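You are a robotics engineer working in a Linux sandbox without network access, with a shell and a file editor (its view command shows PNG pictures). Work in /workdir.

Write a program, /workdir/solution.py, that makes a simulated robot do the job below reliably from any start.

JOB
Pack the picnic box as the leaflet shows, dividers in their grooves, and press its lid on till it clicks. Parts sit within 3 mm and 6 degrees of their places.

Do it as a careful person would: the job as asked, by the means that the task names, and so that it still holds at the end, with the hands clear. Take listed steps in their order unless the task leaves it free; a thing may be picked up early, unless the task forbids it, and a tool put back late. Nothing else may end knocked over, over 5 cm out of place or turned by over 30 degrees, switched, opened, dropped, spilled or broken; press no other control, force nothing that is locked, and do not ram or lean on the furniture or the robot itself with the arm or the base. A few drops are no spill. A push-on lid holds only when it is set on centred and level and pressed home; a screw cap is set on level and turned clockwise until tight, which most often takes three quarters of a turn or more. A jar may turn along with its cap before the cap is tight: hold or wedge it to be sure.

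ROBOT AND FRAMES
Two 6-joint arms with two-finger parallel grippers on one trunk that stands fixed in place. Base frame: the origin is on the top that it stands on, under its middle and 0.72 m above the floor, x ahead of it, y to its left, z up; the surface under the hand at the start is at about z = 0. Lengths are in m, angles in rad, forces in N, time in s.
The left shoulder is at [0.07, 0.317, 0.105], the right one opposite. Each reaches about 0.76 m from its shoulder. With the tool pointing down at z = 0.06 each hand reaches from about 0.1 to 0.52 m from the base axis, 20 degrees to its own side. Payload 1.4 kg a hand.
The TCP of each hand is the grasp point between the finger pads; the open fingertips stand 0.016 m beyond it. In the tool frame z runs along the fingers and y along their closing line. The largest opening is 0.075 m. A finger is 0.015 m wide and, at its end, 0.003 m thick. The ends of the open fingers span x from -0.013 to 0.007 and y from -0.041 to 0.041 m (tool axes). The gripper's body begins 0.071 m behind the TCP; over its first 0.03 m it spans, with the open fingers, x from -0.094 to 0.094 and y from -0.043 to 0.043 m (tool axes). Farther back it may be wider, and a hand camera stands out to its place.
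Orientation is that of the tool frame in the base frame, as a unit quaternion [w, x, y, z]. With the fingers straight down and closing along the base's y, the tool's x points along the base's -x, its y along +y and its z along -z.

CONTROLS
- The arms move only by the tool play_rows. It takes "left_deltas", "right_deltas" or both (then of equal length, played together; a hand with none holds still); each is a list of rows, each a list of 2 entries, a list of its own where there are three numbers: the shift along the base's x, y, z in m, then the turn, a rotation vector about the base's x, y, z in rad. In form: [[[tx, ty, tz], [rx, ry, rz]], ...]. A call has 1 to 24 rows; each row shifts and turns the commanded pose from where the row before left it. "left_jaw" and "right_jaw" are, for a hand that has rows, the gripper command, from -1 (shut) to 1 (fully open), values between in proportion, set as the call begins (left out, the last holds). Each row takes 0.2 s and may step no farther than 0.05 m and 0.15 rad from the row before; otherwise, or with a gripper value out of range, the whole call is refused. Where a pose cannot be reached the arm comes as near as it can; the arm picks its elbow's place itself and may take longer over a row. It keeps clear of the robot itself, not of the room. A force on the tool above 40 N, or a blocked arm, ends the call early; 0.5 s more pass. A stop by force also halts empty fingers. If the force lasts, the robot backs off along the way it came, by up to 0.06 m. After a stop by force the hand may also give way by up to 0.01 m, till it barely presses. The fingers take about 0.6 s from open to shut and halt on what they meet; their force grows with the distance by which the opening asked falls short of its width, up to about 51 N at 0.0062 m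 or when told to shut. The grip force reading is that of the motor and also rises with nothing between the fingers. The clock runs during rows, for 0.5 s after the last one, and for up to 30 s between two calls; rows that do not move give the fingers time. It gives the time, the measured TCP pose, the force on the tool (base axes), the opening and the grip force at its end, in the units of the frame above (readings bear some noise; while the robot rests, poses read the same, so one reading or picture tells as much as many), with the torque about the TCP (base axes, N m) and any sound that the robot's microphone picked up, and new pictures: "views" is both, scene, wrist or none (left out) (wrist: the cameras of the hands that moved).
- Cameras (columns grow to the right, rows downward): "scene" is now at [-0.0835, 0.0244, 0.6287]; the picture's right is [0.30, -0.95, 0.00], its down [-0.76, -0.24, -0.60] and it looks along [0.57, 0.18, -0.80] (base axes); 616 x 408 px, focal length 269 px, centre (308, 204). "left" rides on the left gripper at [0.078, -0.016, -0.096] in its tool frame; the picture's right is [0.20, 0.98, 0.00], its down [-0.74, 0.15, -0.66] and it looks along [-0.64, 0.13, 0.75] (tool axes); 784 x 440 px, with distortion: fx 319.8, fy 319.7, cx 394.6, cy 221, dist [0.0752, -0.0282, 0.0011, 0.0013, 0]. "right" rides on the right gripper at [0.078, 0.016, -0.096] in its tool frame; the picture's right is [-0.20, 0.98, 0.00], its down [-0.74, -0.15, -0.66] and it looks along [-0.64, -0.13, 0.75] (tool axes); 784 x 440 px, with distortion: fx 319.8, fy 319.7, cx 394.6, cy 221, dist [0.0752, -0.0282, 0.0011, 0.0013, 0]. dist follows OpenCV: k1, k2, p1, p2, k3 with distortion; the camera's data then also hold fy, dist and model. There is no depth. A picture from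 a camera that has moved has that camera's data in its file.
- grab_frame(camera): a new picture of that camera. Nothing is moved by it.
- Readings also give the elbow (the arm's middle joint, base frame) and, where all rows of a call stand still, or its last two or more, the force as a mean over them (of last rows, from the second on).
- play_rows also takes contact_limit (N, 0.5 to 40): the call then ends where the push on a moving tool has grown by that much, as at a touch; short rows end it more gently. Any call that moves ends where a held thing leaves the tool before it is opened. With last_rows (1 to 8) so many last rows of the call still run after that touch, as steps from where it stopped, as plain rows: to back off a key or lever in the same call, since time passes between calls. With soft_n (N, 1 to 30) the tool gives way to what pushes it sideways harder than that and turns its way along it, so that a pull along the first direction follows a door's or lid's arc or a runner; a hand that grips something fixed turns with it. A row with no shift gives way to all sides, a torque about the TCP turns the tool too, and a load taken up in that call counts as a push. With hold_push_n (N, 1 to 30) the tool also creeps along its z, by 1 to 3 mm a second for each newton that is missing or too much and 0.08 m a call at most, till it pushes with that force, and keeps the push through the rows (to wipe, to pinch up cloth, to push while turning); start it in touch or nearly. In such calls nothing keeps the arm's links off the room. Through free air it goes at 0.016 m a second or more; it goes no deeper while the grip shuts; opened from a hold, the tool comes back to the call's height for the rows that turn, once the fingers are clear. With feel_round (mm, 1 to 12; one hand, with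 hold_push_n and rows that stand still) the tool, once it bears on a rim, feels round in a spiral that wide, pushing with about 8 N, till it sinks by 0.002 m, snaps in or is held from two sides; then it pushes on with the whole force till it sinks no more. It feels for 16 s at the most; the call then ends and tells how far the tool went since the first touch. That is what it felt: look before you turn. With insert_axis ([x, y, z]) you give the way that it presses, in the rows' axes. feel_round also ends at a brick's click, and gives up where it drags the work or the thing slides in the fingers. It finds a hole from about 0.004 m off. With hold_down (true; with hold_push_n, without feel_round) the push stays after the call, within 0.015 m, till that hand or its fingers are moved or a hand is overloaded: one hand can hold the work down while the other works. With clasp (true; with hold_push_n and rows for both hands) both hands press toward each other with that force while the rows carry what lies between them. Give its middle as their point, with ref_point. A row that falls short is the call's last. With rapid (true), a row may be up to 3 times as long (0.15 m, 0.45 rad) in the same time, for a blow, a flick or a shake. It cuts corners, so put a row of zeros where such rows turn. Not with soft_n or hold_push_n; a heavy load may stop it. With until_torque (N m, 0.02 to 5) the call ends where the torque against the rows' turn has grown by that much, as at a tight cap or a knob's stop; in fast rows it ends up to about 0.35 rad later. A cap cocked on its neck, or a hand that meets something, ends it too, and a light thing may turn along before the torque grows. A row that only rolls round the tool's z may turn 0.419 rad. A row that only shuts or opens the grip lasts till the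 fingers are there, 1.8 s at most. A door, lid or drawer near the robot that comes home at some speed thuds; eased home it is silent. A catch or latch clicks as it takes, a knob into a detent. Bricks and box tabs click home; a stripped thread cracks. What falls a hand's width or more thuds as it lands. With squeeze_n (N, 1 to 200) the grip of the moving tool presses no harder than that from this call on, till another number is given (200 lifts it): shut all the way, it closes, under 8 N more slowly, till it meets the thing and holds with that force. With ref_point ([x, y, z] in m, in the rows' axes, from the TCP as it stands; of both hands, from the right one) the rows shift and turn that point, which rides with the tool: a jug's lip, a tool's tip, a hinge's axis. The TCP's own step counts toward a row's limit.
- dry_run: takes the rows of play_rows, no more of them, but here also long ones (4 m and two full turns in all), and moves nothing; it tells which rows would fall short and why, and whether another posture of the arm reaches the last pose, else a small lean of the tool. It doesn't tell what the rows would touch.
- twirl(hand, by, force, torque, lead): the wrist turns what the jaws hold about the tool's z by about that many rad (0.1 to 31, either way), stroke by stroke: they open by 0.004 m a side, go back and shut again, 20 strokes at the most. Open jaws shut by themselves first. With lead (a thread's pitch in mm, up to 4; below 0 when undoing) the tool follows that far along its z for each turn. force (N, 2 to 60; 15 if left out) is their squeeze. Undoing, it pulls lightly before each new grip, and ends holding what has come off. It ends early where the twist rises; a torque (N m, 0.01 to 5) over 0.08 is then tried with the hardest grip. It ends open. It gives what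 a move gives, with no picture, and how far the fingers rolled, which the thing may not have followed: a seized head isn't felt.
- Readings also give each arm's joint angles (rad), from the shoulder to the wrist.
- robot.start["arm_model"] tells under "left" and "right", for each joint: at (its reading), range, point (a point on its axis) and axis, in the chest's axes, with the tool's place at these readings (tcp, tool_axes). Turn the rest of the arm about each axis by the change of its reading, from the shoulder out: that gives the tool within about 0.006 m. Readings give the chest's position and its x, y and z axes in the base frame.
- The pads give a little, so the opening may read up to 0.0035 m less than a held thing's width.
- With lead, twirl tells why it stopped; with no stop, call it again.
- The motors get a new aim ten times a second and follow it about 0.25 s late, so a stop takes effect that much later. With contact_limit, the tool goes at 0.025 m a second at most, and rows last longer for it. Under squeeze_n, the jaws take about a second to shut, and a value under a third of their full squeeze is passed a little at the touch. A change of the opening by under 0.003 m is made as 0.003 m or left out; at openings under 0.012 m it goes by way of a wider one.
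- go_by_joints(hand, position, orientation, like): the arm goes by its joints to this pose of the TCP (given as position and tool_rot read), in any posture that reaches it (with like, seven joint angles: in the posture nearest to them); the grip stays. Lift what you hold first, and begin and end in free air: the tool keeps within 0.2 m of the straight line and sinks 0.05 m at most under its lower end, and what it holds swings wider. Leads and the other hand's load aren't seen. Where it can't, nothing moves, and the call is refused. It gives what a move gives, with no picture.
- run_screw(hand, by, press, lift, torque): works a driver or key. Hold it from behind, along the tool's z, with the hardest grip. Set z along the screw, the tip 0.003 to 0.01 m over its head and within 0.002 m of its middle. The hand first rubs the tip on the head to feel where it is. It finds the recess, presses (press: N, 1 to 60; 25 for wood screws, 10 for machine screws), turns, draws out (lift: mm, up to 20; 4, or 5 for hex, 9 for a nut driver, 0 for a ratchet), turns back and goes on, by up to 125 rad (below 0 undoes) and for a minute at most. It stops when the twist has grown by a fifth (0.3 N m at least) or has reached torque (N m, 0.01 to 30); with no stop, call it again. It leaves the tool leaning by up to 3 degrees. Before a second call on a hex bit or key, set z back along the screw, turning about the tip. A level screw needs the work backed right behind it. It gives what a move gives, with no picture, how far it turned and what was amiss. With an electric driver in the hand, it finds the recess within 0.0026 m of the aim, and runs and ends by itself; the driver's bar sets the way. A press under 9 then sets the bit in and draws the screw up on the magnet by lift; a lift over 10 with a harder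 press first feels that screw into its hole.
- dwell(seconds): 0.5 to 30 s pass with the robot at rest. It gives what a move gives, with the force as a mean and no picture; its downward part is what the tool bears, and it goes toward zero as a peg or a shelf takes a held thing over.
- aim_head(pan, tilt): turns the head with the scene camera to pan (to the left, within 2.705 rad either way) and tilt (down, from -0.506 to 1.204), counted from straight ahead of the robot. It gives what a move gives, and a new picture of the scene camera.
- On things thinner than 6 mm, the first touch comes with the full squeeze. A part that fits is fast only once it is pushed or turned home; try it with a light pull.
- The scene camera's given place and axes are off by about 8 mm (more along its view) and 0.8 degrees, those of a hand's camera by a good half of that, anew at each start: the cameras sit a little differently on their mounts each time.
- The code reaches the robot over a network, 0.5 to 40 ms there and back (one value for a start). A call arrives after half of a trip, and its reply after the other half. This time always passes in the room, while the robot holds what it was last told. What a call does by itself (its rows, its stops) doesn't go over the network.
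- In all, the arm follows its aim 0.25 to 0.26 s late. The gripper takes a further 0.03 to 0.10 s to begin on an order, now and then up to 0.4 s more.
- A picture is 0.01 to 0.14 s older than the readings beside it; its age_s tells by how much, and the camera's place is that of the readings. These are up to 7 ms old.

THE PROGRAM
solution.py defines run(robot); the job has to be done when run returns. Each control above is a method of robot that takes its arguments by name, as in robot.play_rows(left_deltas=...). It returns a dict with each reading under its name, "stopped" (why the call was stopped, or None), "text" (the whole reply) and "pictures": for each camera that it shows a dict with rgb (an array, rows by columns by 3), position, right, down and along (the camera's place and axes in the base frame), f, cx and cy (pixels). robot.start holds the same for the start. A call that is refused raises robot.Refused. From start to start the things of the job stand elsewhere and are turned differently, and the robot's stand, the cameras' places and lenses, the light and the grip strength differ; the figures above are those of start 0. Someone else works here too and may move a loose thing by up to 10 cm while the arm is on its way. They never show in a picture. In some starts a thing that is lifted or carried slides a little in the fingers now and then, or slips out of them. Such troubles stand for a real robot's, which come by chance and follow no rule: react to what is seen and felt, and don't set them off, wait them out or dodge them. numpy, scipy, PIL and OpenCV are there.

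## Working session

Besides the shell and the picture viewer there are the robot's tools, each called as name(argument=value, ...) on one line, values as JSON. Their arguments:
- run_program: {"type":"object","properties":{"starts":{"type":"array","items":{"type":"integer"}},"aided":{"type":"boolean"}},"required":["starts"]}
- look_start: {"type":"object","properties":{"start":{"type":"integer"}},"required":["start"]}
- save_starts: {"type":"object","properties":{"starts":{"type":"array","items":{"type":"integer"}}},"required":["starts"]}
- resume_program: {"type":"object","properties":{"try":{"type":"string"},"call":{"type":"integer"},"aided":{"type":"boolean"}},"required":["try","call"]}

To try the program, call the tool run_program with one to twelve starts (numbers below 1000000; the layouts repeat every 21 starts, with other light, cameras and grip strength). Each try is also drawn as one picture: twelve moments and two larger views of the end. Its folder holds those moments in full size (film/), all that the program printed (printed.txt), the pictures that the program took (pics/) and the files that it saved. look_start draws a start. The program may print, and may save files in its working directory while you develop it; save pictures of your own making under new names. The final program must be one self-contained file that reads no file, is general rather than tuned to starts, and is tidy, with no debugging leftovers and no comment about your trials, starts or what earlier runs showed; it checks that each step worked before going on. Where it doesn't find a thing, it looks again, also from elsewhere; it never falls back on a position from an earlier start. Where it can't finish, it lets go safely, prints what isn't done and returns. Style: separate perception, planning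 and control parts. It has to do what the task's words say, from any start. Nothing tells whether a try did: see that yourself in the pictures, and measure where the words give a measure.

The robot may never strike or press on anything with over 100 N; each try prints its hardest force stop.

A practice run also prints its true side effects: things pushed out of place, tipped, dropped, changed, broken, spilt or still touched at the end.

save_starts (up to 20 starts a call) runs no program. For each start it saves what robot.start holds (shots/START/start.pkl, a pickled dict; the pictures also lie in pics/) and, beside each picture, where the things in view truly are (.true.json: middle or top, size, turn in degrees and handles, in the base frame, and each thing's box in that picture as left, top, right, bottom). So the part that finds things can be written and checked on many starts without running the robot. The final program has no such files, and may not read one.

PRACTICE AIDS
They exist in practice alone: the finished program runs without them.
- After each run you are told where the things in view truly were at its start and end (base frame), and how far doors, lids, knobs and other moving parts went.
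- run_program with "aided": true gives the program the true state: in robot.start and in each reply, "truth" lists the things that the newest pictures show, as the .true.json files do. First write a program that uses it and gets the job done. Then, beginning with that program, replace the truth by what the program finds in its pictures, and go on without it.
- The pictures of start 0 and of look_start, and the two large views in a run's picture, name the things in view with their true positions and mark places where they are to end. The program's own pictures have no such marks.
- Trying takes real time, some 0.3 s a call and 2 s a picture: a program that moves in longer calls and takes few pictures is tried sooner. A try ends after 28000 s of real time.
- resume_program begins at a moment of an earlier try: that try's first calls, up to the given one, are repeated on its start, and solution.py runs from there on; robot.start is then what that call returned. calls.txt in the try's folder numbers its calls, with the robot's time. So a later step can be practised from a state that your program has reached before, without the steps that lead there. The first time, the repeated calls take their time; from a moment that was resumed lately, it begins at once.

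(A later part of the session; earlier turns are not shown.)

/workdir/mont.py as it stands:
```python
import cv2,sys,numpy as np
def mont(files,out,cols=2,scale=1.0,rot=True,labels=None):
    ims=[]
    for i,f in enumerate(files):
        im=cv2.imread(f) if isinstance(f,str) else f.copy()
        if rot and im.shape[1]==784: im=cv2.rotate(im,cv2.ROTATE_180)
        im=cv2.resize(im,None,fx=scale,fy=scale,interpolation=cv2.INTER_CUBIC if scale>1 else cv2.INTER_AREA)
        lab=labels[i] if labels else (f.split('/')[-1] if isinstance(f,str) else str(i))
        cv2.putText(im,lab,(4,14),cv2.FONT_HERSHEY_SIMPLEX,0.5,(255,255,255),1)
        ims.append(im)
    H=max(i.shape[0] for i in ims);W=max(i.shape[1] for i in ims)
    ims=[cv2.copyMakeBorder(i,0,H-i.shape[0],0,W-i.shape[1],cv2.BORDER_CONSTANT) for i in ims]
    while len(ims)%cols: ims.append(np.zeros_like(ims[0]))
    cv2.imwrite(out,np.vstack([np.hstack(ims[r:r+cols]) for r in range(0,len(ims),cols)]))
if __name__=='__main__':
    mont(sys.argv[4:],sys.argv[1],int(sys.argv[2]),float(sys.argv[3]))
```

View /workdir/v/a.png

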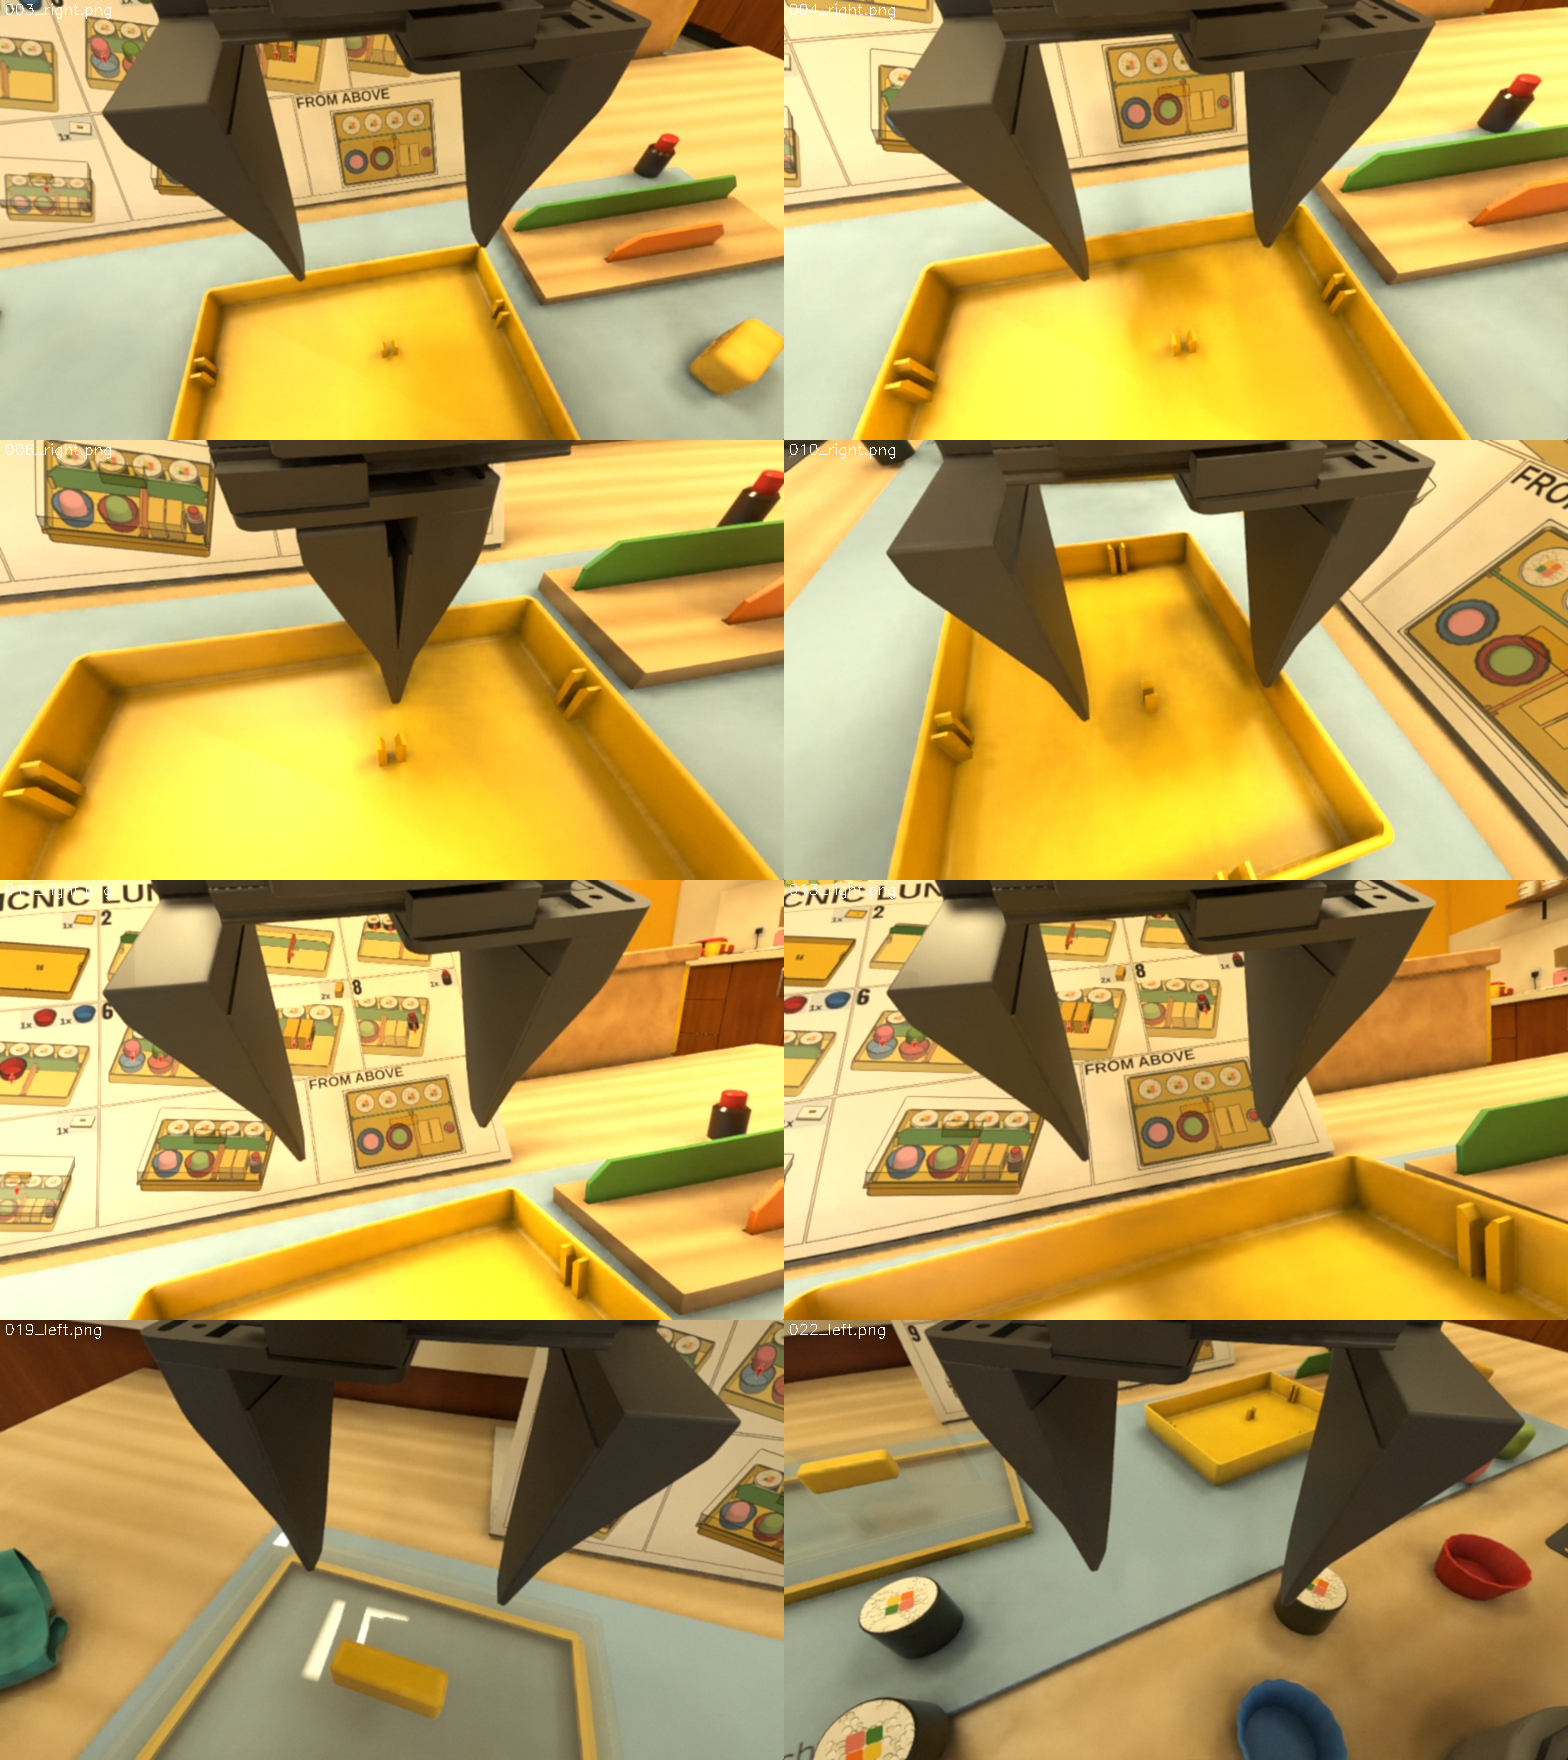

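```bash
cd /workdir
cat > dev.py <<'E'
import numpy as np, time, pickle, cv2, json
from scipy.spatial.transform import Rotation as Rot
def q2R(q): return Rot.from_quat([q[1],q[2],q[3],q[0]]).as_matrix()
def rv(w): return cv2.Rodrigues(np.asarray(w,float))[0]
def lg(R): return Rot.from_matrix(R).as_rotvec()
DOWN=np.diag([-1.,1,-1])
def Rz(a): return rv([0,0,np.radians(a)])
def Ry(a): return rv([0,np.radians(a),0])
def Rx(a): return rv([np.radians(a),0,0])
def T(R=np.eye(3),p=(0,0,0)):
    M=np.eye(4);M[:3,:3]=R;M[:3,3]=p;return M
def inv(M): return T(M[:3,:3].T,-M[:3,:3].T@M[:3,3])
J=[0,1,3,4,5,6]
class Kin:
    def __init__(s,m,chest=(0,0,0.105)):
        s.q0=np.array(m['at'])[J]; s.rng=np.array(m['range'])[J]
        s.pt=np.array(m['point'])[J]+chest; s.ax=np.array(m['axis'])[J]; s.ax/=np.linalg.norm(s.ax,axis=1)[:,None]
        U,_,V=np.linalg.svd(np.array(m['tool_axes']).T)
        s.M=T(U@V,np.array(m['tcp'])+chest)
    def fk(s,q,full=False):
        A=np.eye(4);pts=[];axs=[]
        for i in range(6):
            pts.append(A[:3,:3]@s.pt[i]+A[:3,3]);axs.append(A[:3,:3]@s.ax[i])
            R=rv(s.ax[i]*(q[i]-s.q0[i])); A=A@T(R,s.pt[i]-R@s.pt[i])
        A=A@s.M
        return (A,np.array(pts),np.array(axs)) if full else A
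    def ik(s,M,q=None):
        q=s.q0.copy() if q is None else q.copy()
        for it in range(100):
            A,p,a=s.fk(q,True)
            e=np.r_[M[:3,3]-A[:3,3],0.2*lg(M[:3,:3]@A[:3,:3].T)]
            if np.linalg.norm(e)<1e-5: return q
            Jm=np.vstack([np.cross(a,A[:3,3]-p).T,0.2*a.T])
            d=np.linalg.solve(Jm.T@Jm+1e-5*np.eye(6),Jm.T@e)
            q=np.clip(q+d*min(1,0.3/np.abs(d).max()),s.rng[:,0]+0.03,s.rng[:,1]-0.03)
        return None
class Bot:
    def __init__(s,robot):
        s.r=robot; st=robot.start; s.last=st; s.log=[st]
        s.kin={h:Kin(st['arm_model'][h]) for h in('left','right')}
        s.cmd={h:s.pose(h) for h in s.kin}
    def pose(s,h): return T(q2R(s.last[h+'_tool_rot']),s.last[h+'_position'])
    def q(s,h): return np.array(s.last[h+'_joint angles'])[J]
    def go(s,h,p,R,views='wrist',jaw=None,still=2,quiet=False,**kw):
        M=T(R,p);k=s.kin[h]
        qa=k.ik(s.cmd[h],s.q(h)); qb=k.ik(M,s.q(h))
        if qa is None: qa=s.q(h)
        if qb is None: print('unreachable',p); return None
        for n in range(1,100):
            Ms=[s.cmd[h]]+[k.fk(qa+(qb-qa)*i/n) for i in range(1,n)]+[M]
            rows=[[list(b[:3,3]-a[:3,3]),list(lg(b[:3,:3]@a[:3,:3].T))] for a,b in zip(Ms,Ms[1:])]
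            if max(np.linalg.norm(r[0]) for r in rows)<0.035 and max(np.linalg.norm(r[1]) for r in rows)<0.14: break
        rows+=[[[0,0,0],[0,0,0]]]*still
        if jaw is not None: kw[h+'_jaw']=jaw
        while rows:
            r=s.r.play_rows(**{h+'_deltas':rows[:24]},views=views if len(rows)<=24 else 'none',**kw); rows=rows[24:]
        s.last=r; s.cmd[h]=M; r['cmd']=M; r['hand']=h; s.log.append(r)
        A=s.pose(h)
        bad=[k_+':'+str(v) for k_,v in r.items() if 'hand ' in k_]
        if bad or r['stopped']: s.cmd[h]=A
        if not quiet or bad: print(h,np.round(p,4),'err',np.round((A[:3,3]-p)*1000,1),np.round(np.degrees(lg(A[:3,:3]@R.T)),2),r['stopped'],r['clock'],r[h+'_wrist_force'],bad)
        return r
    def save(s): pickle.dump(s.log,open('log.pkl','wb'))
def ray(p,uv):
    K=np.array([[p['f'],0,p['cx']],[0,p.get('fy',p['f']),p['cy']],[0,0,1]])
    x=cv2.undistortPoints(np.array(uv,float).reshape(-1,1,2),K,np.array(p.get('dist',np.zeros(5)),float)).reshape(-1,2)
    return np.c_[x,np.ones(len(x))]@np.array([p['right'],p['down'],p['along']])
def onz(p,uv,z):
    d=ray(p,uv); return p['position']+d*((z-p['position'][2])/d[:,2])[:,None]
E
python3 - <<'E'
from dev import *
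log=pickle.load(open('runs/004_start5/log.pkl','rb'))
st=pickle.load(open('shots/5/start.pkl','rb'))
k=Kin(st['arm_model']['right'])
for r in log[:14]:
    q=np.array(r['right_joint angles'])[J]; A=k.fk(q)
    p=r['pictures']['right']; C=T(np.array([p['right'],p['down'],p['along']]).T,p['position'])
    B=T(q2R(r['right_tool_rot']),r['right_position'])
    print(np.round((A[:3,3]-r['right_position'])*1000,1),np.round(np.degrees(lg(A[:3,:3]@B[:3,:3].T)),2), np.round((inv(B)@C)[:3,3]*1000,1),np.round(np.degrees(lg((inv(B)@C)[:3,:3])),2))
p=st['pictures']['scene']
print(onz(p,[[240,105],[377,101]],0))
p=pickle.load(open('shots/17/start.pkl','rb'))['pictures']['scene']
b=onz(p,[[205+125/5,55+583/5],[205+785/5,55+532/5]],0);print(b)
for uv in [[205+30/5,55+42/5],[205+795/5,55+5/5],[205+652/5,55+470/5]]:
    d=ray(p,[uv])[0]
    for y in (b[0,1],b[1,1]): print(uv,p['position']+d*(y-p['position'][1])/d[1])
E
```

```text
[-0.2  0.   0. ] [-0.07  0.05  0.11] [ 78.4  16.1 -96.4] [-29.55 -36.27  96.8 ]
[0.4 0.1 0.1] [ 0.17 -0.09 -0.06] [ 78.2  15.8 -96.2] [-29.65 -36.21  96.88]
[-0.4 -0.5 -0.4] [-0.05  0.08 -0.06] [ 78.6  15.6 -96.2] [-29.58 -36.23  96.81]
[-0.2  0.5  0.1] [0.02 0.04 0.06] [ 78.3  15.9 -96.3] [-29.53 -36.18  96.84]
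[ 0.   0.2 -0.1] [-0.03 -0.09  0.06] [ 78.4  15.9 -95.9] [-29.57 -36.29  96.83]
[ 0.2 -0.2 -0. ] [ 0.03 -0.06 -0.05] [ 78.3  15.8 -96.2] [-29.58 -36.25  96.86]
[ 0.4 -0.3 -0. ] [ 0.03 -0.08  0.02] [ 78.7  16.2 -96.1] [-29.56 -36.35  96.74]
[-0.   0.3  0.3] [-0.02 -0.05  0.13] [ 78.5  16.2 -96.3] [-29.44 -36.33  96.76]
[-0.1 -0.2 -0.2] [0.04 0.04 0.03] [ 78.5  15.7 -96.1] [-29.55 -36.22  96.88]
[ 0.1 -0.2 -0. ] [-0.09 -0.03  0.01] [ 78.6  16.2 -96.2] [-29.5  -36.29  96.81]
[-0.2  0.1 -0.5] [-0.13  0.1   0.02] [ 78.5  15.8 -96.4] [-29.47 -36.27  96.8 ]
[-0.1  0.2 -0.1] [ 0.03  0.16 -0.  ] [ 78.   15.9 -96.3] [-29.48 -36.17  96.86]
[-0.2  0.1 -0. ] [-0.06 -0.01 -0.11] [ 78.2  16.3 -96.2] [-29.54 -36.35  96.91]
[0.1 0.  0.1] [0.02 0.   0.  ] [ 78.2  15.9 -96.3] [-29.51 -36.2   96.89]
[[ 0.65401938  0.19017073  0.        ]
 [ 0.6528571  -0.26972289  0.        ]]
[[ 0.5265188   0.17571325  0.        ]
 [ 0.53028607 -0.24092365  0.        ]]
[211.0, 63.4] [0.66908737 0.17571325 0.26297205]
[211.0, 63.4] [-1.03318254 -0.24092365  1.09148143]
[364.0, 56.0] [-0.68832266  0.17571325  0.92357625]
[364.0, 56.0] [ 0.69118546 -0.24092365  0.25229155]
[335.4, 149.0] [-0.86851132  0.17571325  1.35933206]
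[335.4, 149.0] [ 0.92008576 -0.24092365 -0.30126511]
```

```bash
cd /workdir; cat > solution.py <<'E'
import sys; sys.path.insert(0,'/workdir')
from dev import *
def run(robot):
    b=Bot(robot);h='right'
    b.go(h,[0.40,-0.2,0.14],Ry(-20)@DOWN,views='none')
    b.go(h,[0.50,-0.16,0.13],Ry(-45)@DOWN,views='none')
    b.go(h,[0.545,-0.16,0.10],Ry(-45)@DOWN)
    b.go(h,[0.545,-0.15,0.10],Rz(10)@Ry(-45)@DOWN)
    b.go(h,[0.53,-0.16,0.07],Rz(10)@Ry(-35)@DOWN)
    b.go(h,[0.54,-0.12,0.09],Rz(15)@Ry(-35)@DOWN)
    b.go(h,[0.54,-0.04,0.11],Rz(10)@Ry(-45)@DOWN)
    b.go(h,[0.58,-0.17,0.19],Rz(10)@Ry(-50)@DOWN)
    b.go(h,[0.58,-0.08,0.19],Rz(10)@Ry(-50)@DOWN)
    b.go(h,[0.58,0.02,0.19],Rz(10)@Ry(-55)@DOWN)
    b.go(h,[0.62,-0.13,0.27],Rz(10)@Ry(-55)@DOWN)
    b.go(h,[0.45,-0.12,0.16],Ry(-30)@DOWN,views='none')
    rng=np.random.default_rng(0)
    for i in range(22):
        yaw=rng.uniform(-70,110);tilt=rng.uniform(-25,20);side=rng.uniform(-15,15)
        p=np.array([0.36,-0.102,0.0])+[rng.uniform(-.04,.04),rng.uniform(-.04,.04),rng.uniform(0.08,0.13)]
        b.go(h,p,Rz(yaw)@Ry(-tilt)@Rx(side)@DOWN)
    b.go(h,[0.37,-0.10,0.09],DOWN)
    for ax in range(3):
        p=np.array([0.37,-0.10,0.09])
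        for d in [1,2,3,4,3,2,1,0]:
            q=p.copy();q[ax]+=d*1e-3
            b.go(h,q,DOWN,still=0)
    b.save()
E
```

```text
(no output)
```

run_program(starts=[5])

```text
start 5: the program ran to its end; ended at 81 s after 50 calls; force stops 0; side effects: none; picture: runs/005_start5/film.png
truly, at the start (base frame, m): seaweed rice roll middle [0.221, 0.355, 0.021], turned 28.0 degrees; long divider middle [0.445, -0.325, 0.026], turned -90.0 degrees; short divider middle [0.405, -0.325, 0.026], turned -90.0 degrees; sauce bottle middle [0.498, -0.394, 0.026], turned -116.0 degrees; seaweed rice roll middle [0.184, 0.224, 0.018], turned 80.0 degrees; seaweed rice roll middle [0.255, 0.21, 0.021], turned -90.0 degrees; seaweed rice roll middle [0.141, 0.006, 0.015], turned -156.0 degrees; fluted cup middle [0.092, 0.073, 0.011], turned 175.0 degrees; rice cake middle [0.214, -0.232, 0.022], turned -10.0 degrees; fluted cup middle [0.105, -0.114, 0.011], turned -135.0 degrees; rice cake middle [0.219, -0.304, 0.022], turned -40.0 degrees; omelette slice middle [0.331, -0.309, 0.021], turned 21.0 degrees; omelette slice middle [0.315, -0.445, 0.018], turned 162.0 degrees; snap lid middle [0.385, 0.24, 0.031], turned -90.0 degrees; picnic box middle [0.36, -0.102, 0.019], turned -90.0 degrees; picnic lunch kit board middle [0.35, -0.03, 0.009], turned -90.0 degrees
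truly, at the end (base frame, m): seaweed rice roll middle [0.221, 0.355, 0.021], turned 28.0 degrees; long divider middle [0.445, -0.325, 0.026], turned -90.0 degrees; short divider middle [0.405, -0.325, 0.026], turned -90.0 degrees; sauce bottle middle [0.498, -0.394, 0.026], turned -116.0 degrees; seaweed rice roll middle [0.184, 0.224, 0.018], turned 80.0 degrees; seaweed rice roll middle [0.255, 0.21, 0.021], turned -90.0 degrees; seaweed rice roll middle [0.141, 0.006, 0.015], turned -156.0 degrees; fluted cup middle [0.092, 0.073, 0.011], turned 175.0 degrees; rice cake middle [0.214, -0.232, 0.022], turned -10.0 degrees; fluted cup middle [0.105, -0.114, 0.011], turned -135.0 degrees; rice cake middle [0.219, -0.304, 0.022], turned -40.0 degrees; omelette slice middle [0.331, -0.309, 0.021], turned 21.0 degrees; snap lid middle [0.385, 0.24, 0.031], turned -90.0 degrees; picnic box middle [0.36, -0.102, 0.019], turned -90.0 degrees; picnic lunch kit board middle [0.35, -0.03, 0.009], turned -90.0 degrees; picnic lunch leaflet middle [0.62, -0.023, 0.133], turned -90.0 degrees
[-1.2, -1.6, -0.6] []
right [ 0.37 -0.1   0.09] err [ 1.6 -0.5  0.5] [-0.46 -0.11  0.23] None 62.9 [-1.5, -1.2, -1.3] []
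right [ 0.371 -0.1    0.09 ] err [1.6 0.2 0.8] [-0.34 -0.34  0.34] None 63.6 [-1.7, -1.3, -0.2] []
right [ 0.372 -0.1    0.09 ] err [0.7 0.3 0.9] [-0.34 -0.34  0.34] None 64.3 [-2.0, -1.3, 0.0] []
right [ 0.373 -0.1    0.09 ] err [0.9 0.3 0.3] [-0.34 -0.34  0.23] None 65.1 [-0.5, -0.1, 0.0] []
right [ 0.374 -0.1    0.09 ] err [1.6 1.  0.6] [-0.23 -0.34  0.23] None 65.8 [-2.5, -0.7, -0.9] []
right [ 0.373 -0.1    0.09 ] err [2.5 1.  0.7] [-0.23 -0.34  0.23] None 66.6 [-0.4, -0.7, 0.6] []
right [ 0.372 -0.1    0.09 ] err [ 2.5  1.1 -0.1] [-0.34 -0.34  0.23] None 67.3 [1.1, 1.9, 0.9] []
right [ 0.371 -0.1    0.09 ] err [1.5 0.5 0. ] [-0.34 -0.11  0.34] None 68.0 [2.1, 0.2, 0.7] []
right [ 0.37 -0.1   0.09] err [ 1.1 -0.3 -0.5] [-0.46  0.11  0.34] None 68.8 [2.9, 1.9, 0.5] []
right [ 0.37  -0.099  0.09 ] err [ 0.8 -0.7  0.3] [-0.46  0.    0.34] None 69.5 [0.8, 0.1, -1.2] []
right [ 0.37  -0.098  0.09 ] err [ 1.5 -0.5  0.9] [-0.34 -0.23  0.23] None 70.3 [-1.1, -0.6, -2.2] []
right [ 0.37  -0.097  0.09 ] err [ 1.5 -1.4  1. ] [-0.34 -0.23  0.23] None 71.0 [-0.6, -0.7, 0.0] []
right [ 0.37  -0.096  0.09 ] err [ 0.7 -0.7  1. ] [-0.34 -0.23  0.23] None 71.7 [-1.5, -2.8, -1.4] []
right [ 0.37  -0.097  0.09 ] err [ 1.6 -0.3  1.3] [-0.34 -0.34  0.23] None 72.5 [0.3, -0.2, 0.7] []
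right [ 0.37  -0.098  0.09 ] err [0.8 0.  0.5] [-0.46 -0.11  0.23] None 73.2 [0.9, 0.7, 0.3] []
right [ 0.37  -0.099  0.09 ] err [-0.4 -0.3 -0.8] [-0.46  0.11  0.11] None 74.0 [2.5, 0.4, 0.8] []
right [ 0.37 -0.1   0.09] err [ 0.1 -0.4 -0.9] [-0.46  0.11 -0.11] None 74.7 [1.4, 0.3, 0.0] []
right [ 0.37  -0.1    0.091] err [ 0.9  0.2 -0.9] [-0.34  0.   -0.11] None 75.4 [0.4, -0.3, -0.9] []
right [ 0.37  -0.1    0.092] err [ 1.3  0.4 -1.4] [-0.34 -0.11 -0.11] None 76.2 [-1.2, -0.3, -0.7] []
right [ 0.37  -0.1    0.093] err [ 1.   0.4 -2. ] [-0.34 -0.11 -0.11] None 76.9 [0.3, 0.0, 0.1] []
right [ 0.37  -0.1    0.094] err [ 0.7  0.1 -1.8] [-0.34 -0.11  0.  ] None 77.7 [-1.0, 0.2, -0.6] []
right [ 0.37  -0.1    0.093] err [ 0.7  0.1 -0.8] [-0.34 -0.11  0.  ] None 78.4 [-0.5, 0.4, -0.1] []
right [ 0.37  -0.1    0.092] err [-0.4 -0.3 -0.5] [-0.46  0.11  0.  ] None 79.1 [1.5, 1.9, 0.8] []
right [ 0.37  -0.1    0.091] err [-0.1 -0.3  0.2] [-0.46  0.11 -0.11] None 79.9 [-0.3, -0.8, 0.0] []
right [ 0.37 -0.1   0.09] err [-0.4 -0.1  1. ] [-0.46  0.11  0.  ] None 80.6 [0.8, 1.1, 0.5] []
```

```bash
cd /workdir; head -36 runs/005_start5/printed.txt | cut -c1-160; ls runs/005_start5/pics/*right.png | head -14;  P=runs/005_start5/pics; python3 mont.py v/a.png 2 1 $(ls $P/*right.png | sed -n '2,9p')
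```

```text
right [ 0.4  -0.2   0.14] err [2.  1.4 0.7] [0.07 0.55 0.25] None 1.6 [1.6, 0.9, 0.6] []
right [ 0.5  -0.16  0.13] err [ 0.3 -1.1 -1.7] [ 0.34  0.48 -0.23] None 3.3 [-0.9, -0.9, -0.1] []
right [ 0.545 -0.16   0.1  ] err [ 0.1 -3.2 -1. ] [-0.23  0.23 -0.34] None 4.6 [1.4, 0.6, 0.5] []
right [ 0.545 -0.15   0.1  ] err [ 0.6 -1.8 -1.3] [-0.    0.16 -0.43] None 6.0 [1.6, 0.7, 0.5] []
right [ 0.53 -0.16  0.07] err [ 1.  -2.6  2.1] [-0.15 -0.65 -0.2 ] None 7.3 [-1.5, -1.0, -0.2] []
right [ 0.54 -0.12  0.09] err [1.  0.  1.1] [ 0.1  -0.32 -0.28] None 8.7 [-1.7, -0.4, -0.9] []
right [ 0.54 -0.04  0.11] err [-1.5 -0.9  0. ] [-0.2   0.14  0.35] None 10.2 [-3.3, -0.2, -0.4] []
right [ 0.58 -0.17  0.19] err [ 2.3  1.6 -4.2] [ 0.11 -0.09 -0.71] None 12.2 [0.6, -0.4, -0.8] []
right [ 0.58 -0.08  0.19] err [2.9 4.2 2.8] [ 0.2  -0.23  0.21] None 13.7 [-2.3, -1.4, -1.7] []
right [0.58 0.02 0.19] err [-0.5  1.1  0.4] [-0.11 -0.15  0.41] None 15.2 [-2.4, -2.8, -1.9] []
unreachable [0.62, -0.13, 0.27]
right [ 0.45 -0.12  0.16] err [ 1.   0.7 -0.6] [-0.2  -0.27  0.3 ] None 17.6 [1.4, 1.0, 0.7] []
unreachable [ 0.32132221 -0.07693838  0.12563778]
right [ 0.3948 -0.0767  0.0801] err [-0.3 -1.5  1.6] [-0.32 -0.28 -0.34] None 19.8 [-1.6, -0.7, 0.6] []
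unreachable [ 0.33405245 -0.07294569  0.10707306]
unreachable [ 0.32994266 -0.08835005  0.11235948]
unreachable [ 0.39846683 -0.08715664  0.11252296]
right [ 0.3777 -0.1     0.0955] err [0.4 0.7 0.7] [ 0.26  0.09 -0.43] None 21.6 [-1.9, -1.7, -0.7] []
right [ 0.3486 -0.0963  0.0961] err [ 0.9 -0.2 -0.7] [-0.5   0.14  0.32] None 23.9 [2.5, 0.2, 0.4] []
unreachable [ 0.39122195 -0.12382739  0.11115936]
right [ 0.3391 -0.0719  0.0829] err [-1.3  0.6 -0.1] [0.1  0.14 0.35] None 26.9 [-0.4, -1.5, -0.4] []
unreachable [ 0.38370594 -0.12354862  0.08260107]
unreachable [ 0.36642659 -0.11810431  0.11359974]
right [ 0.3284 -0.0917  0.1264] err [0.2 1.3 0.4] [ 0.23 -0.07 -0.37] None 28.6 [-1.3, -1.6, -0.6] []
right [ 0.354  -0.0924  0.1298] err [ 0.1 -0.7 -1. ] [-0.14  0.17 -0.35] None 30.7 [1.6, 1.5, 1.0] []
unreachable [ 0.35979382 -0.09965503  0.11928929]
right [ 0.3946 -0.1328  0.1165] err [ 0.1 -1.8 -0.2] [-0.28 -0.47 -0.41] None 32.1 [-2.2, -1.5, -1.4] []
right [ 0.3891 -0.0635  0.1279] err [ 0.2 -0.5 -0.2] [-0.17 -0.06 -0.27] None 35.5 [-0.6, -1.6, 0.1] []
right [ 0.3858 -0.1036  0.0916] err [-0.5  0.4  0.5] [-0.04  0.21  0.74] None 39.8 [0.1, 0.5, -1.4] []
right [ 0.3631 -0.1066  0.1266] err [ 2.2 -0.7 -0.7] [-0.18 -0.38 -0.34] None 43.8 [-1.1, -0.1, -0.4] []
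right [ 0.3223 -0.0845  0.0808] err [0.3 1.1 1.5] [0.21 0.1  0.55] None 48.4 [0.6, 0.5, -0.6] []
right [ 0.3253 -0.0747  0.0833] err [1.5 0.6 0.6] [-0.   -0.59 -0.19] None 52.8 [-1.1, -1.0, -0.7] []
right [ 0.365  -0.1213  0.0921] err [ 0.3 -0.2 -0.6] [-0.39  0.32  0.33] None 55.7 [0.2, 0.3, -0.9] []
right [ 0.3431 -0.0951  0.1077] err [ 0.6  1.3 -0.4] [ 0.23  0.04 -0.  ] None 59.5 [-1.2, -1.6, -0.6] []
right [ 0.37 -0.1   0.09] err [ 1.6 -0.5  0.5] [-0.46 -0.11  0.23] None 62.9 [-1.5, -1.2, -1.3] []
right [ 0.371 -0.1    0.09 ] err [1.6 0.2 0.8] [-0.34 -0.34  0.34] None 63.6 [-1.7, -1.3, -0.2] []
runs/005_start5/pics/000_right.png
runs/005_start5/pics/003_right.png
runs/005_start5/pics/004_right.png
runs/005_start5/pics/006_right.png
runs/005_start5/pics/007_right.png
runs/005_start5/pics/008_right.png
runs/005_start5/pics/009_right.png
runs/005_start5/pics/011_right.png
runs/005_start5/pics/012_right.png
runs/005_start5/pics/015_right.png
runs/005_start5/pics/016_right.png
runs/005_start5/pics/017_right.png
runs/005_start5/pics/019_right.png
runs/005_start5/pics/020_right.png
```

View /workdir/v/a.png

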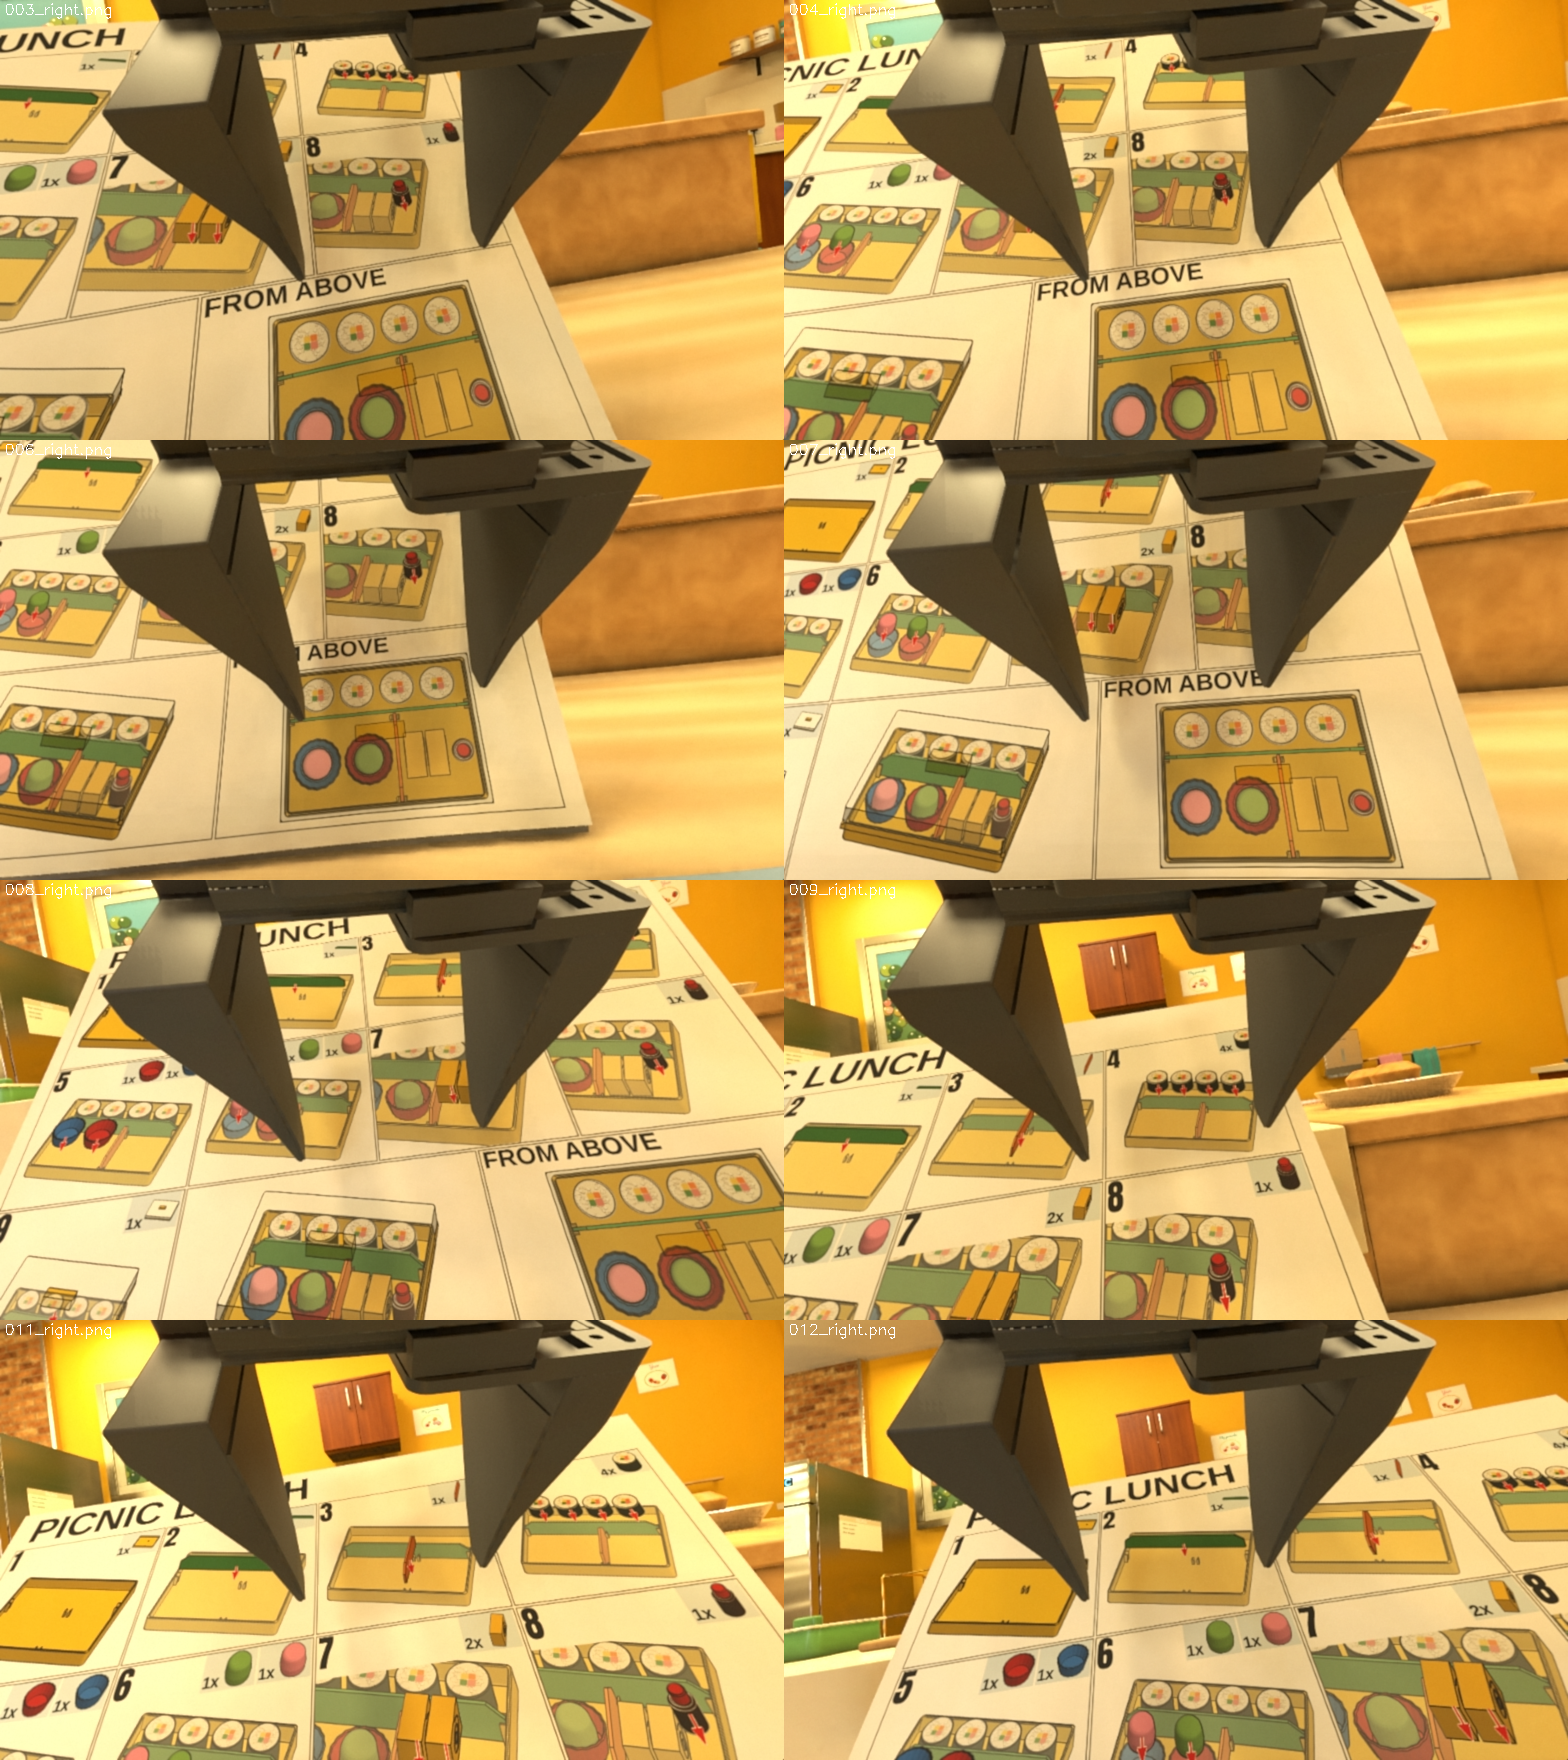

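```bash
cd /workdir; cat > rect.py <<'E'
from dev import *
P='runs/005_start5/pics/'
def load(n):
    p=json.load(open(P+n+'_right.json'));im=cv2.imread(P+n+'_right.png')
    K=np.array([[p['f'],0,p['cx']],[0,p['fy'],p['cy']],[0,0,1]]);return im,K,np.array(p['dist'])
S=6
def warp(im,K,D,H):
    u,v=np.meshgrid(np.arange(220*S)/S-110,85-np.arange(170*S)/S)
    X=np.stack([u,v,np.ones_like(u)],-1)@H.T
    X=X/X[...,2:]
    uv=cv2.projectPoints(X.reshape(-1,1,3),np.zeros(3),np.zeros(3),K,D)[0].reshape(u.shape+(2,)).astype('f4')
    return cv2.remap(im,uv[...,0],uv[...,1],cv2.INTER_LANCZOS4),cv2.remap(np.ones(im.shape[:2],'f4'),uv[...,0],uv[...,1],cv2.INTER_LINEAR)
im,K,D=load('007')
c=np.array([[1158-784,700-440],[1361-784,690-440],[1402-784,866-440],[1160-784,863-440]],float); c=[783,439]-c
W=np.array([[-98.5,72.5],[98.5,72.5],[98.5,-72.5],[-98.5,-72.5]])
x=cv2.undistortPoints(c.reshape(-1,1,2),K,D).reshape(-1,2)
H=cv2.getPerspectiveTransform(W.astype('f4'),x.astype('f4'))
for it in range(3):
    w,_=warp(im,K,D,H); g=cv2.GaussianBlur(w[...,0].astype('f4'),(0,0),1.5)
    lines=[]
    for side in range(4):
        pts=[]
        for t in np.linspace(-0.85,0.85,60):
            s=np.arange(-4,5,0.1)
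            if side==0: u,v=t*98+0*s,72.5+s
            if side==1: u,v=98.5+s,t*72+0*s
            if side==2: u,v=t*98+0*s,-72.5-s
            if side==3: u,v=-98.5-s,t*72+0*s
            pr=cv2.remap(g,((u+110)*S).astype('f4')[None],((85-v)*S).astype('f4')[None],cv2.INTER_LINEAR)[0]
            k=np.argmax(np.gradient(pr)); pts.append((u[k],v[k]))
        l=cv2.fitLine(np.array(pts,'f4'),cv2.DIST_HUBER,0,0.01,0.01).ravel()
        lines.append(np.cross([l[2],l[3],1],[l[2]+l[0],l[3]+l[1],1]))
    cs=[np.cross(lines[i-1],lines[i]) for i in range(4)];cs=np.array([c[:2]/c[2] for c in cs]);print(cs.round(2).tolist())
    H=H@cv2.getPerspectiveTransform((W+np.sign(W)*0.4).astype('f4'),cs.astype('f4'))
w,_=warp(im,K,D,H); ref=w.copy()
w=cv2.normalize(w,None,0,255,cv2.NORM_MINMAX)
for u in range(-100,101,10):
    cv2.line(w,((u+110)*S,0),((u+110)*S,12),(0,0,255),1);cv2.putText(w,str(u),((u+110)*S-12,26),0,0.4,(0,0,0),1)
for v in range(-80,81,10):
    cv2.line(w,(0,(85-v)*S),(12,(85-v)*S),(0,0,255),1);cv2.putText(w,str(v),(14,(85-v)*S+4),0,0.4,(0,0,0),1)
cv2.imwrite('v/a.png',w); cv2.imwrite('v/plan.png',ref)
E
python3 rect.py
```

```text
[[-98.0, 71.26], [97.21, 69.21], [99.33, -73.95], [-94.95, -76.49]]
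[[-98.73, 67.68], [94.28, 73.57], [98.81, -72.93], [-98.99, -72.82]]
[[-99.31, 72.83], [99.15, 72.81], [99.47, -72.82], [-98.72, -72.92]]
```

View /workdir/v/a.png

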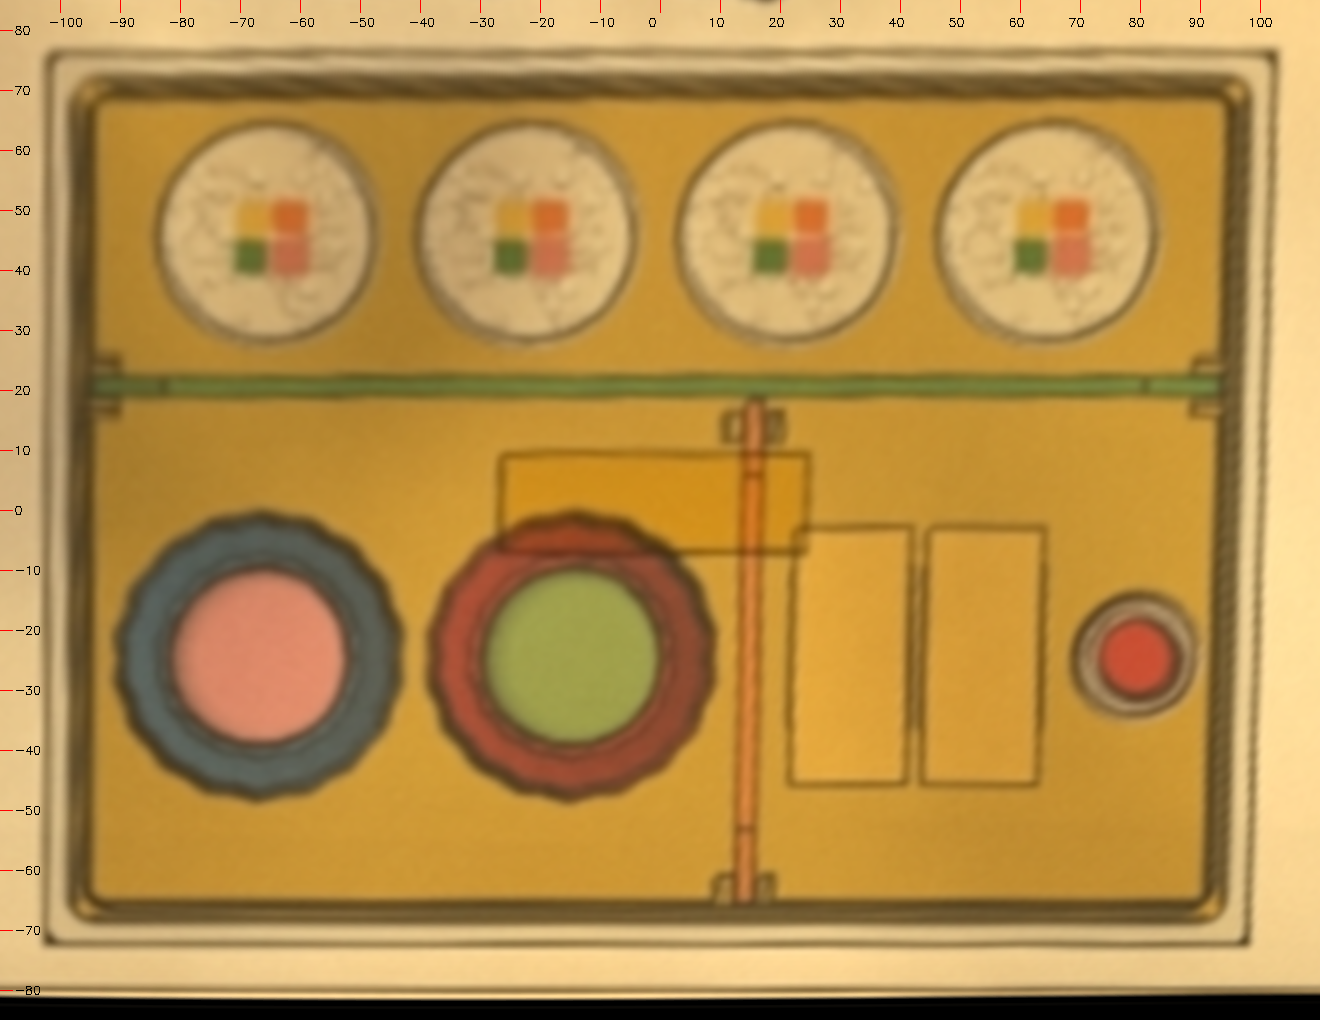

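```bash
cd /workdir; cat >> rect.py <<'E'
cs=np.array([[46,50],[1277,51],[1248,943],[48,943]])/S; cs=np.c_[cs[:,0]-110,85-cs[:,1]]
H=H@cv2.getPerspectiveTransform(W.astype('f4'),cs.astype('f4'))
def prof(g,u,v): return cv2.remap(g,((u+110)*S).astype('f4')[None],((85-v)*S).astype('f4')[None],cv2.INTER_LINEAR)[0]
for it in range(3):
    w,_=warp(im,K,D,H); g=cv2.GaussianBlur(w[...,1].astype('f4'),(0,0),1.5)
    lines=[]
    for side in range(4):
        pts=[]
        for t in np.linspace(-0.85,0.85,60):
            s=np.arange(-1.5,1.5,0.02)
            if side==0: u,v=t*98+0*s,72.5+s
            if side==1: u,v=98.5+s,t*72+0*s
            if side==2: u,v=t*98+0*s,-72.5-s
            if side==3: u,v=-98.5-s,t*72+0*s
            k=np.argmin(prof(g,u,v)); pts.append((u[k],v[k]))
        l=cv2.fitLine(np.array(pts,'f4'),cv2.DIST_HUBER,0,0.01,0.01).ravel()
        lines.append(np.cross([l[2],l[3],1],[l[2]+l[0],l[3]+l[1],1]))
    cs=[np.cross(lines[i-1],lines[i]) for i in range(4)];cs=np.array([c[:2]/c[2] for c in cs]);print(cs.round(2).tolist())
    H=H@cv2.getPerspectiveTransform(W.astype('f4'),cs.astype('f4'))
w,_=warp(im,K,D,H); g=cv2.GaussianBlur(w[...,1].astype('f4'),(0,0),1.0)
def circ(c,r,mode='min'):
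    c=np.array(c,float)
    for it in range(3):
        pts=[]
        for a in np.linspace(0,2*np.pi,72,endpoint=False):
            s=np.arange(r-2,r+2,0.05);u=c[0]+s*np.cos(a);v=c[1]+s*np.sin(a);k=np.argmin(prof(g,u,v));pts.append((u[k],v[k]))
        pts=np.array(pts);x=np.linalg.lstsq(np.c_[2*pts,np.ones(len(pts))],(pts**2).sum(1),rcond=None)[0];c=x[:2];r=np.sqrt(x[2]+c@c)
    return c.round(2),round(r,2)
for u in(-63,-21,21,63):print('roll',circ((u,43),17.5))
print('cup',circ((-64,-25),23),circ((-13,-25),23),'cake',circ((-64,-25),14.5),circ((-13,-25),14.5),'bottle',circ((80,-25),10),circ((80,-25),6.5))
from scipy.signal import find_peaks
s=np.arange(-100,100,0.05)
for v in(-25,-35,-55,4,12,22,-63):
    p=np.mean([prof(g,s,s*0+v+d) for d in(-1,0,1)],0);print('v',v,s[find_peaks(-p,prominence=6)[0]].round(1))
s=np.arange(-75,75,0.05)
for u in(33,55,-20,-90,90,0):
    p=np.mean([prof(g,s*0+u+d,s) for d in(-.5,0,.5)],0);print('u',u,s[find_peaks(-p,prominence=6)[0]].round(1))
w=cv2.normalize(w,None,0,255,cv2.NORM_MINMAX)
cv2.imwrite('v/a.png',w)
E
python3 rect.py
```

```text
[[-98.0, 71.26], [97.21, 69.21], [99.33, -73.95], [-94.95, -76.49]]
[[-98.73, 67.68], [94.28, 73.57], [98.81, -72.93], [-98.99, -72.82]]
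[[-99.31, 72.83], [99.15, 72.81], [99.47, -72.82], [-98.72, -72.92]]
[[-98.08, 71.89], [98.13, 72.39], [98.22, -72.68], [-98.79, -72.49]]
[[-98.47, 72.52], [98.5, 72.5], [98.5, -72.47], [-98.53, -72.53]]
[[-98.53, 72.5], [98.5, 72.51], [98.5, -72.5], [-98.5, -72.5]]
roll (array([-63.24,  43.82]), np.float64(17.68))
roll (array([-21.22,  43.86]), np.float64(17.67))
roll (array([20.74, 43.82]), np.float64(17.64))
roll (array([62.69, 43.78]), np.float64(17.64))
cup (array([-63.95, -25.12]), np.float64(22.3)) (array([-12.9 , -25.14]), np.float64(22.02)) cake (array([-63.78, -25.1 ]), np.float64(14.82)) (array([-12.81, -24.69]), np.float64(16.97)) bottle (array([ 80.03, -24.9 ]), np.float64(10.22)) (array([ 79.68, -25.6 ]), np.float64(5.8))
v -25 [-98.5 -92.2 -86.2 -78.7 -49.  -42.  -34.7 -29.7   9.   14.8  17.5  22.8
  42.2  44.1  63.6  69.1  85.3  88.3  92.   98.6]
v -35 [-98.4 -92.  -84.2 -75.9 -51.9 -44.  -32.8 -26.2   6.8  14.8  17.5  22.7
  42.3  44.2  63.7  79.1  92.   98.5]
v -55 [-98.5 -92.2  14.8  17.2  59.3  92.   98.6]
v 4 [-98.7 -92.  -24.7  15.   17.2  24.8  47.8  92.   98.6]
v 12 [-98.7 -92.7  11.6  14.5  18.   53.3  92.   98.5]
v 22 [-98.5 -91.9 -48.7  47.   87.3  92.3  98.5]
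v -63 [-98.5 -92.   11.5  14.5  17.7  20.1  92.   98.5]
u 33 [-72.5 -66.  -46.2  -3.9  17.7  20.3  30.8  40.   44.1  50.1  56.8  66.5
  72.6]
u 55 [-72.5 -66.  -46.2  -4.   17.6  20.1  28.3  35.6  39.5  49.1  53.7  59.3
  66.3  72.3]
u -20 [-72.5 -66.  -46.4 -39.9  -7.9  -3.9   7.8  17.7  20.3  26.5  40.5  47.
  61.5  66.3  72.5]
u -90 [-72.5 -68.4 -65.7  15.2  17.6  20.3  23.1  65.6  72.5]
u 90 [-72.5 -68.4 -65.9 -22.4  14.   17.2  20.5  23.   65.7  72.3]
u 0 [-72.5 -66.2 -43.  -15.2  -7.5   8.   17.8  20.1  66.6  72.6]
```

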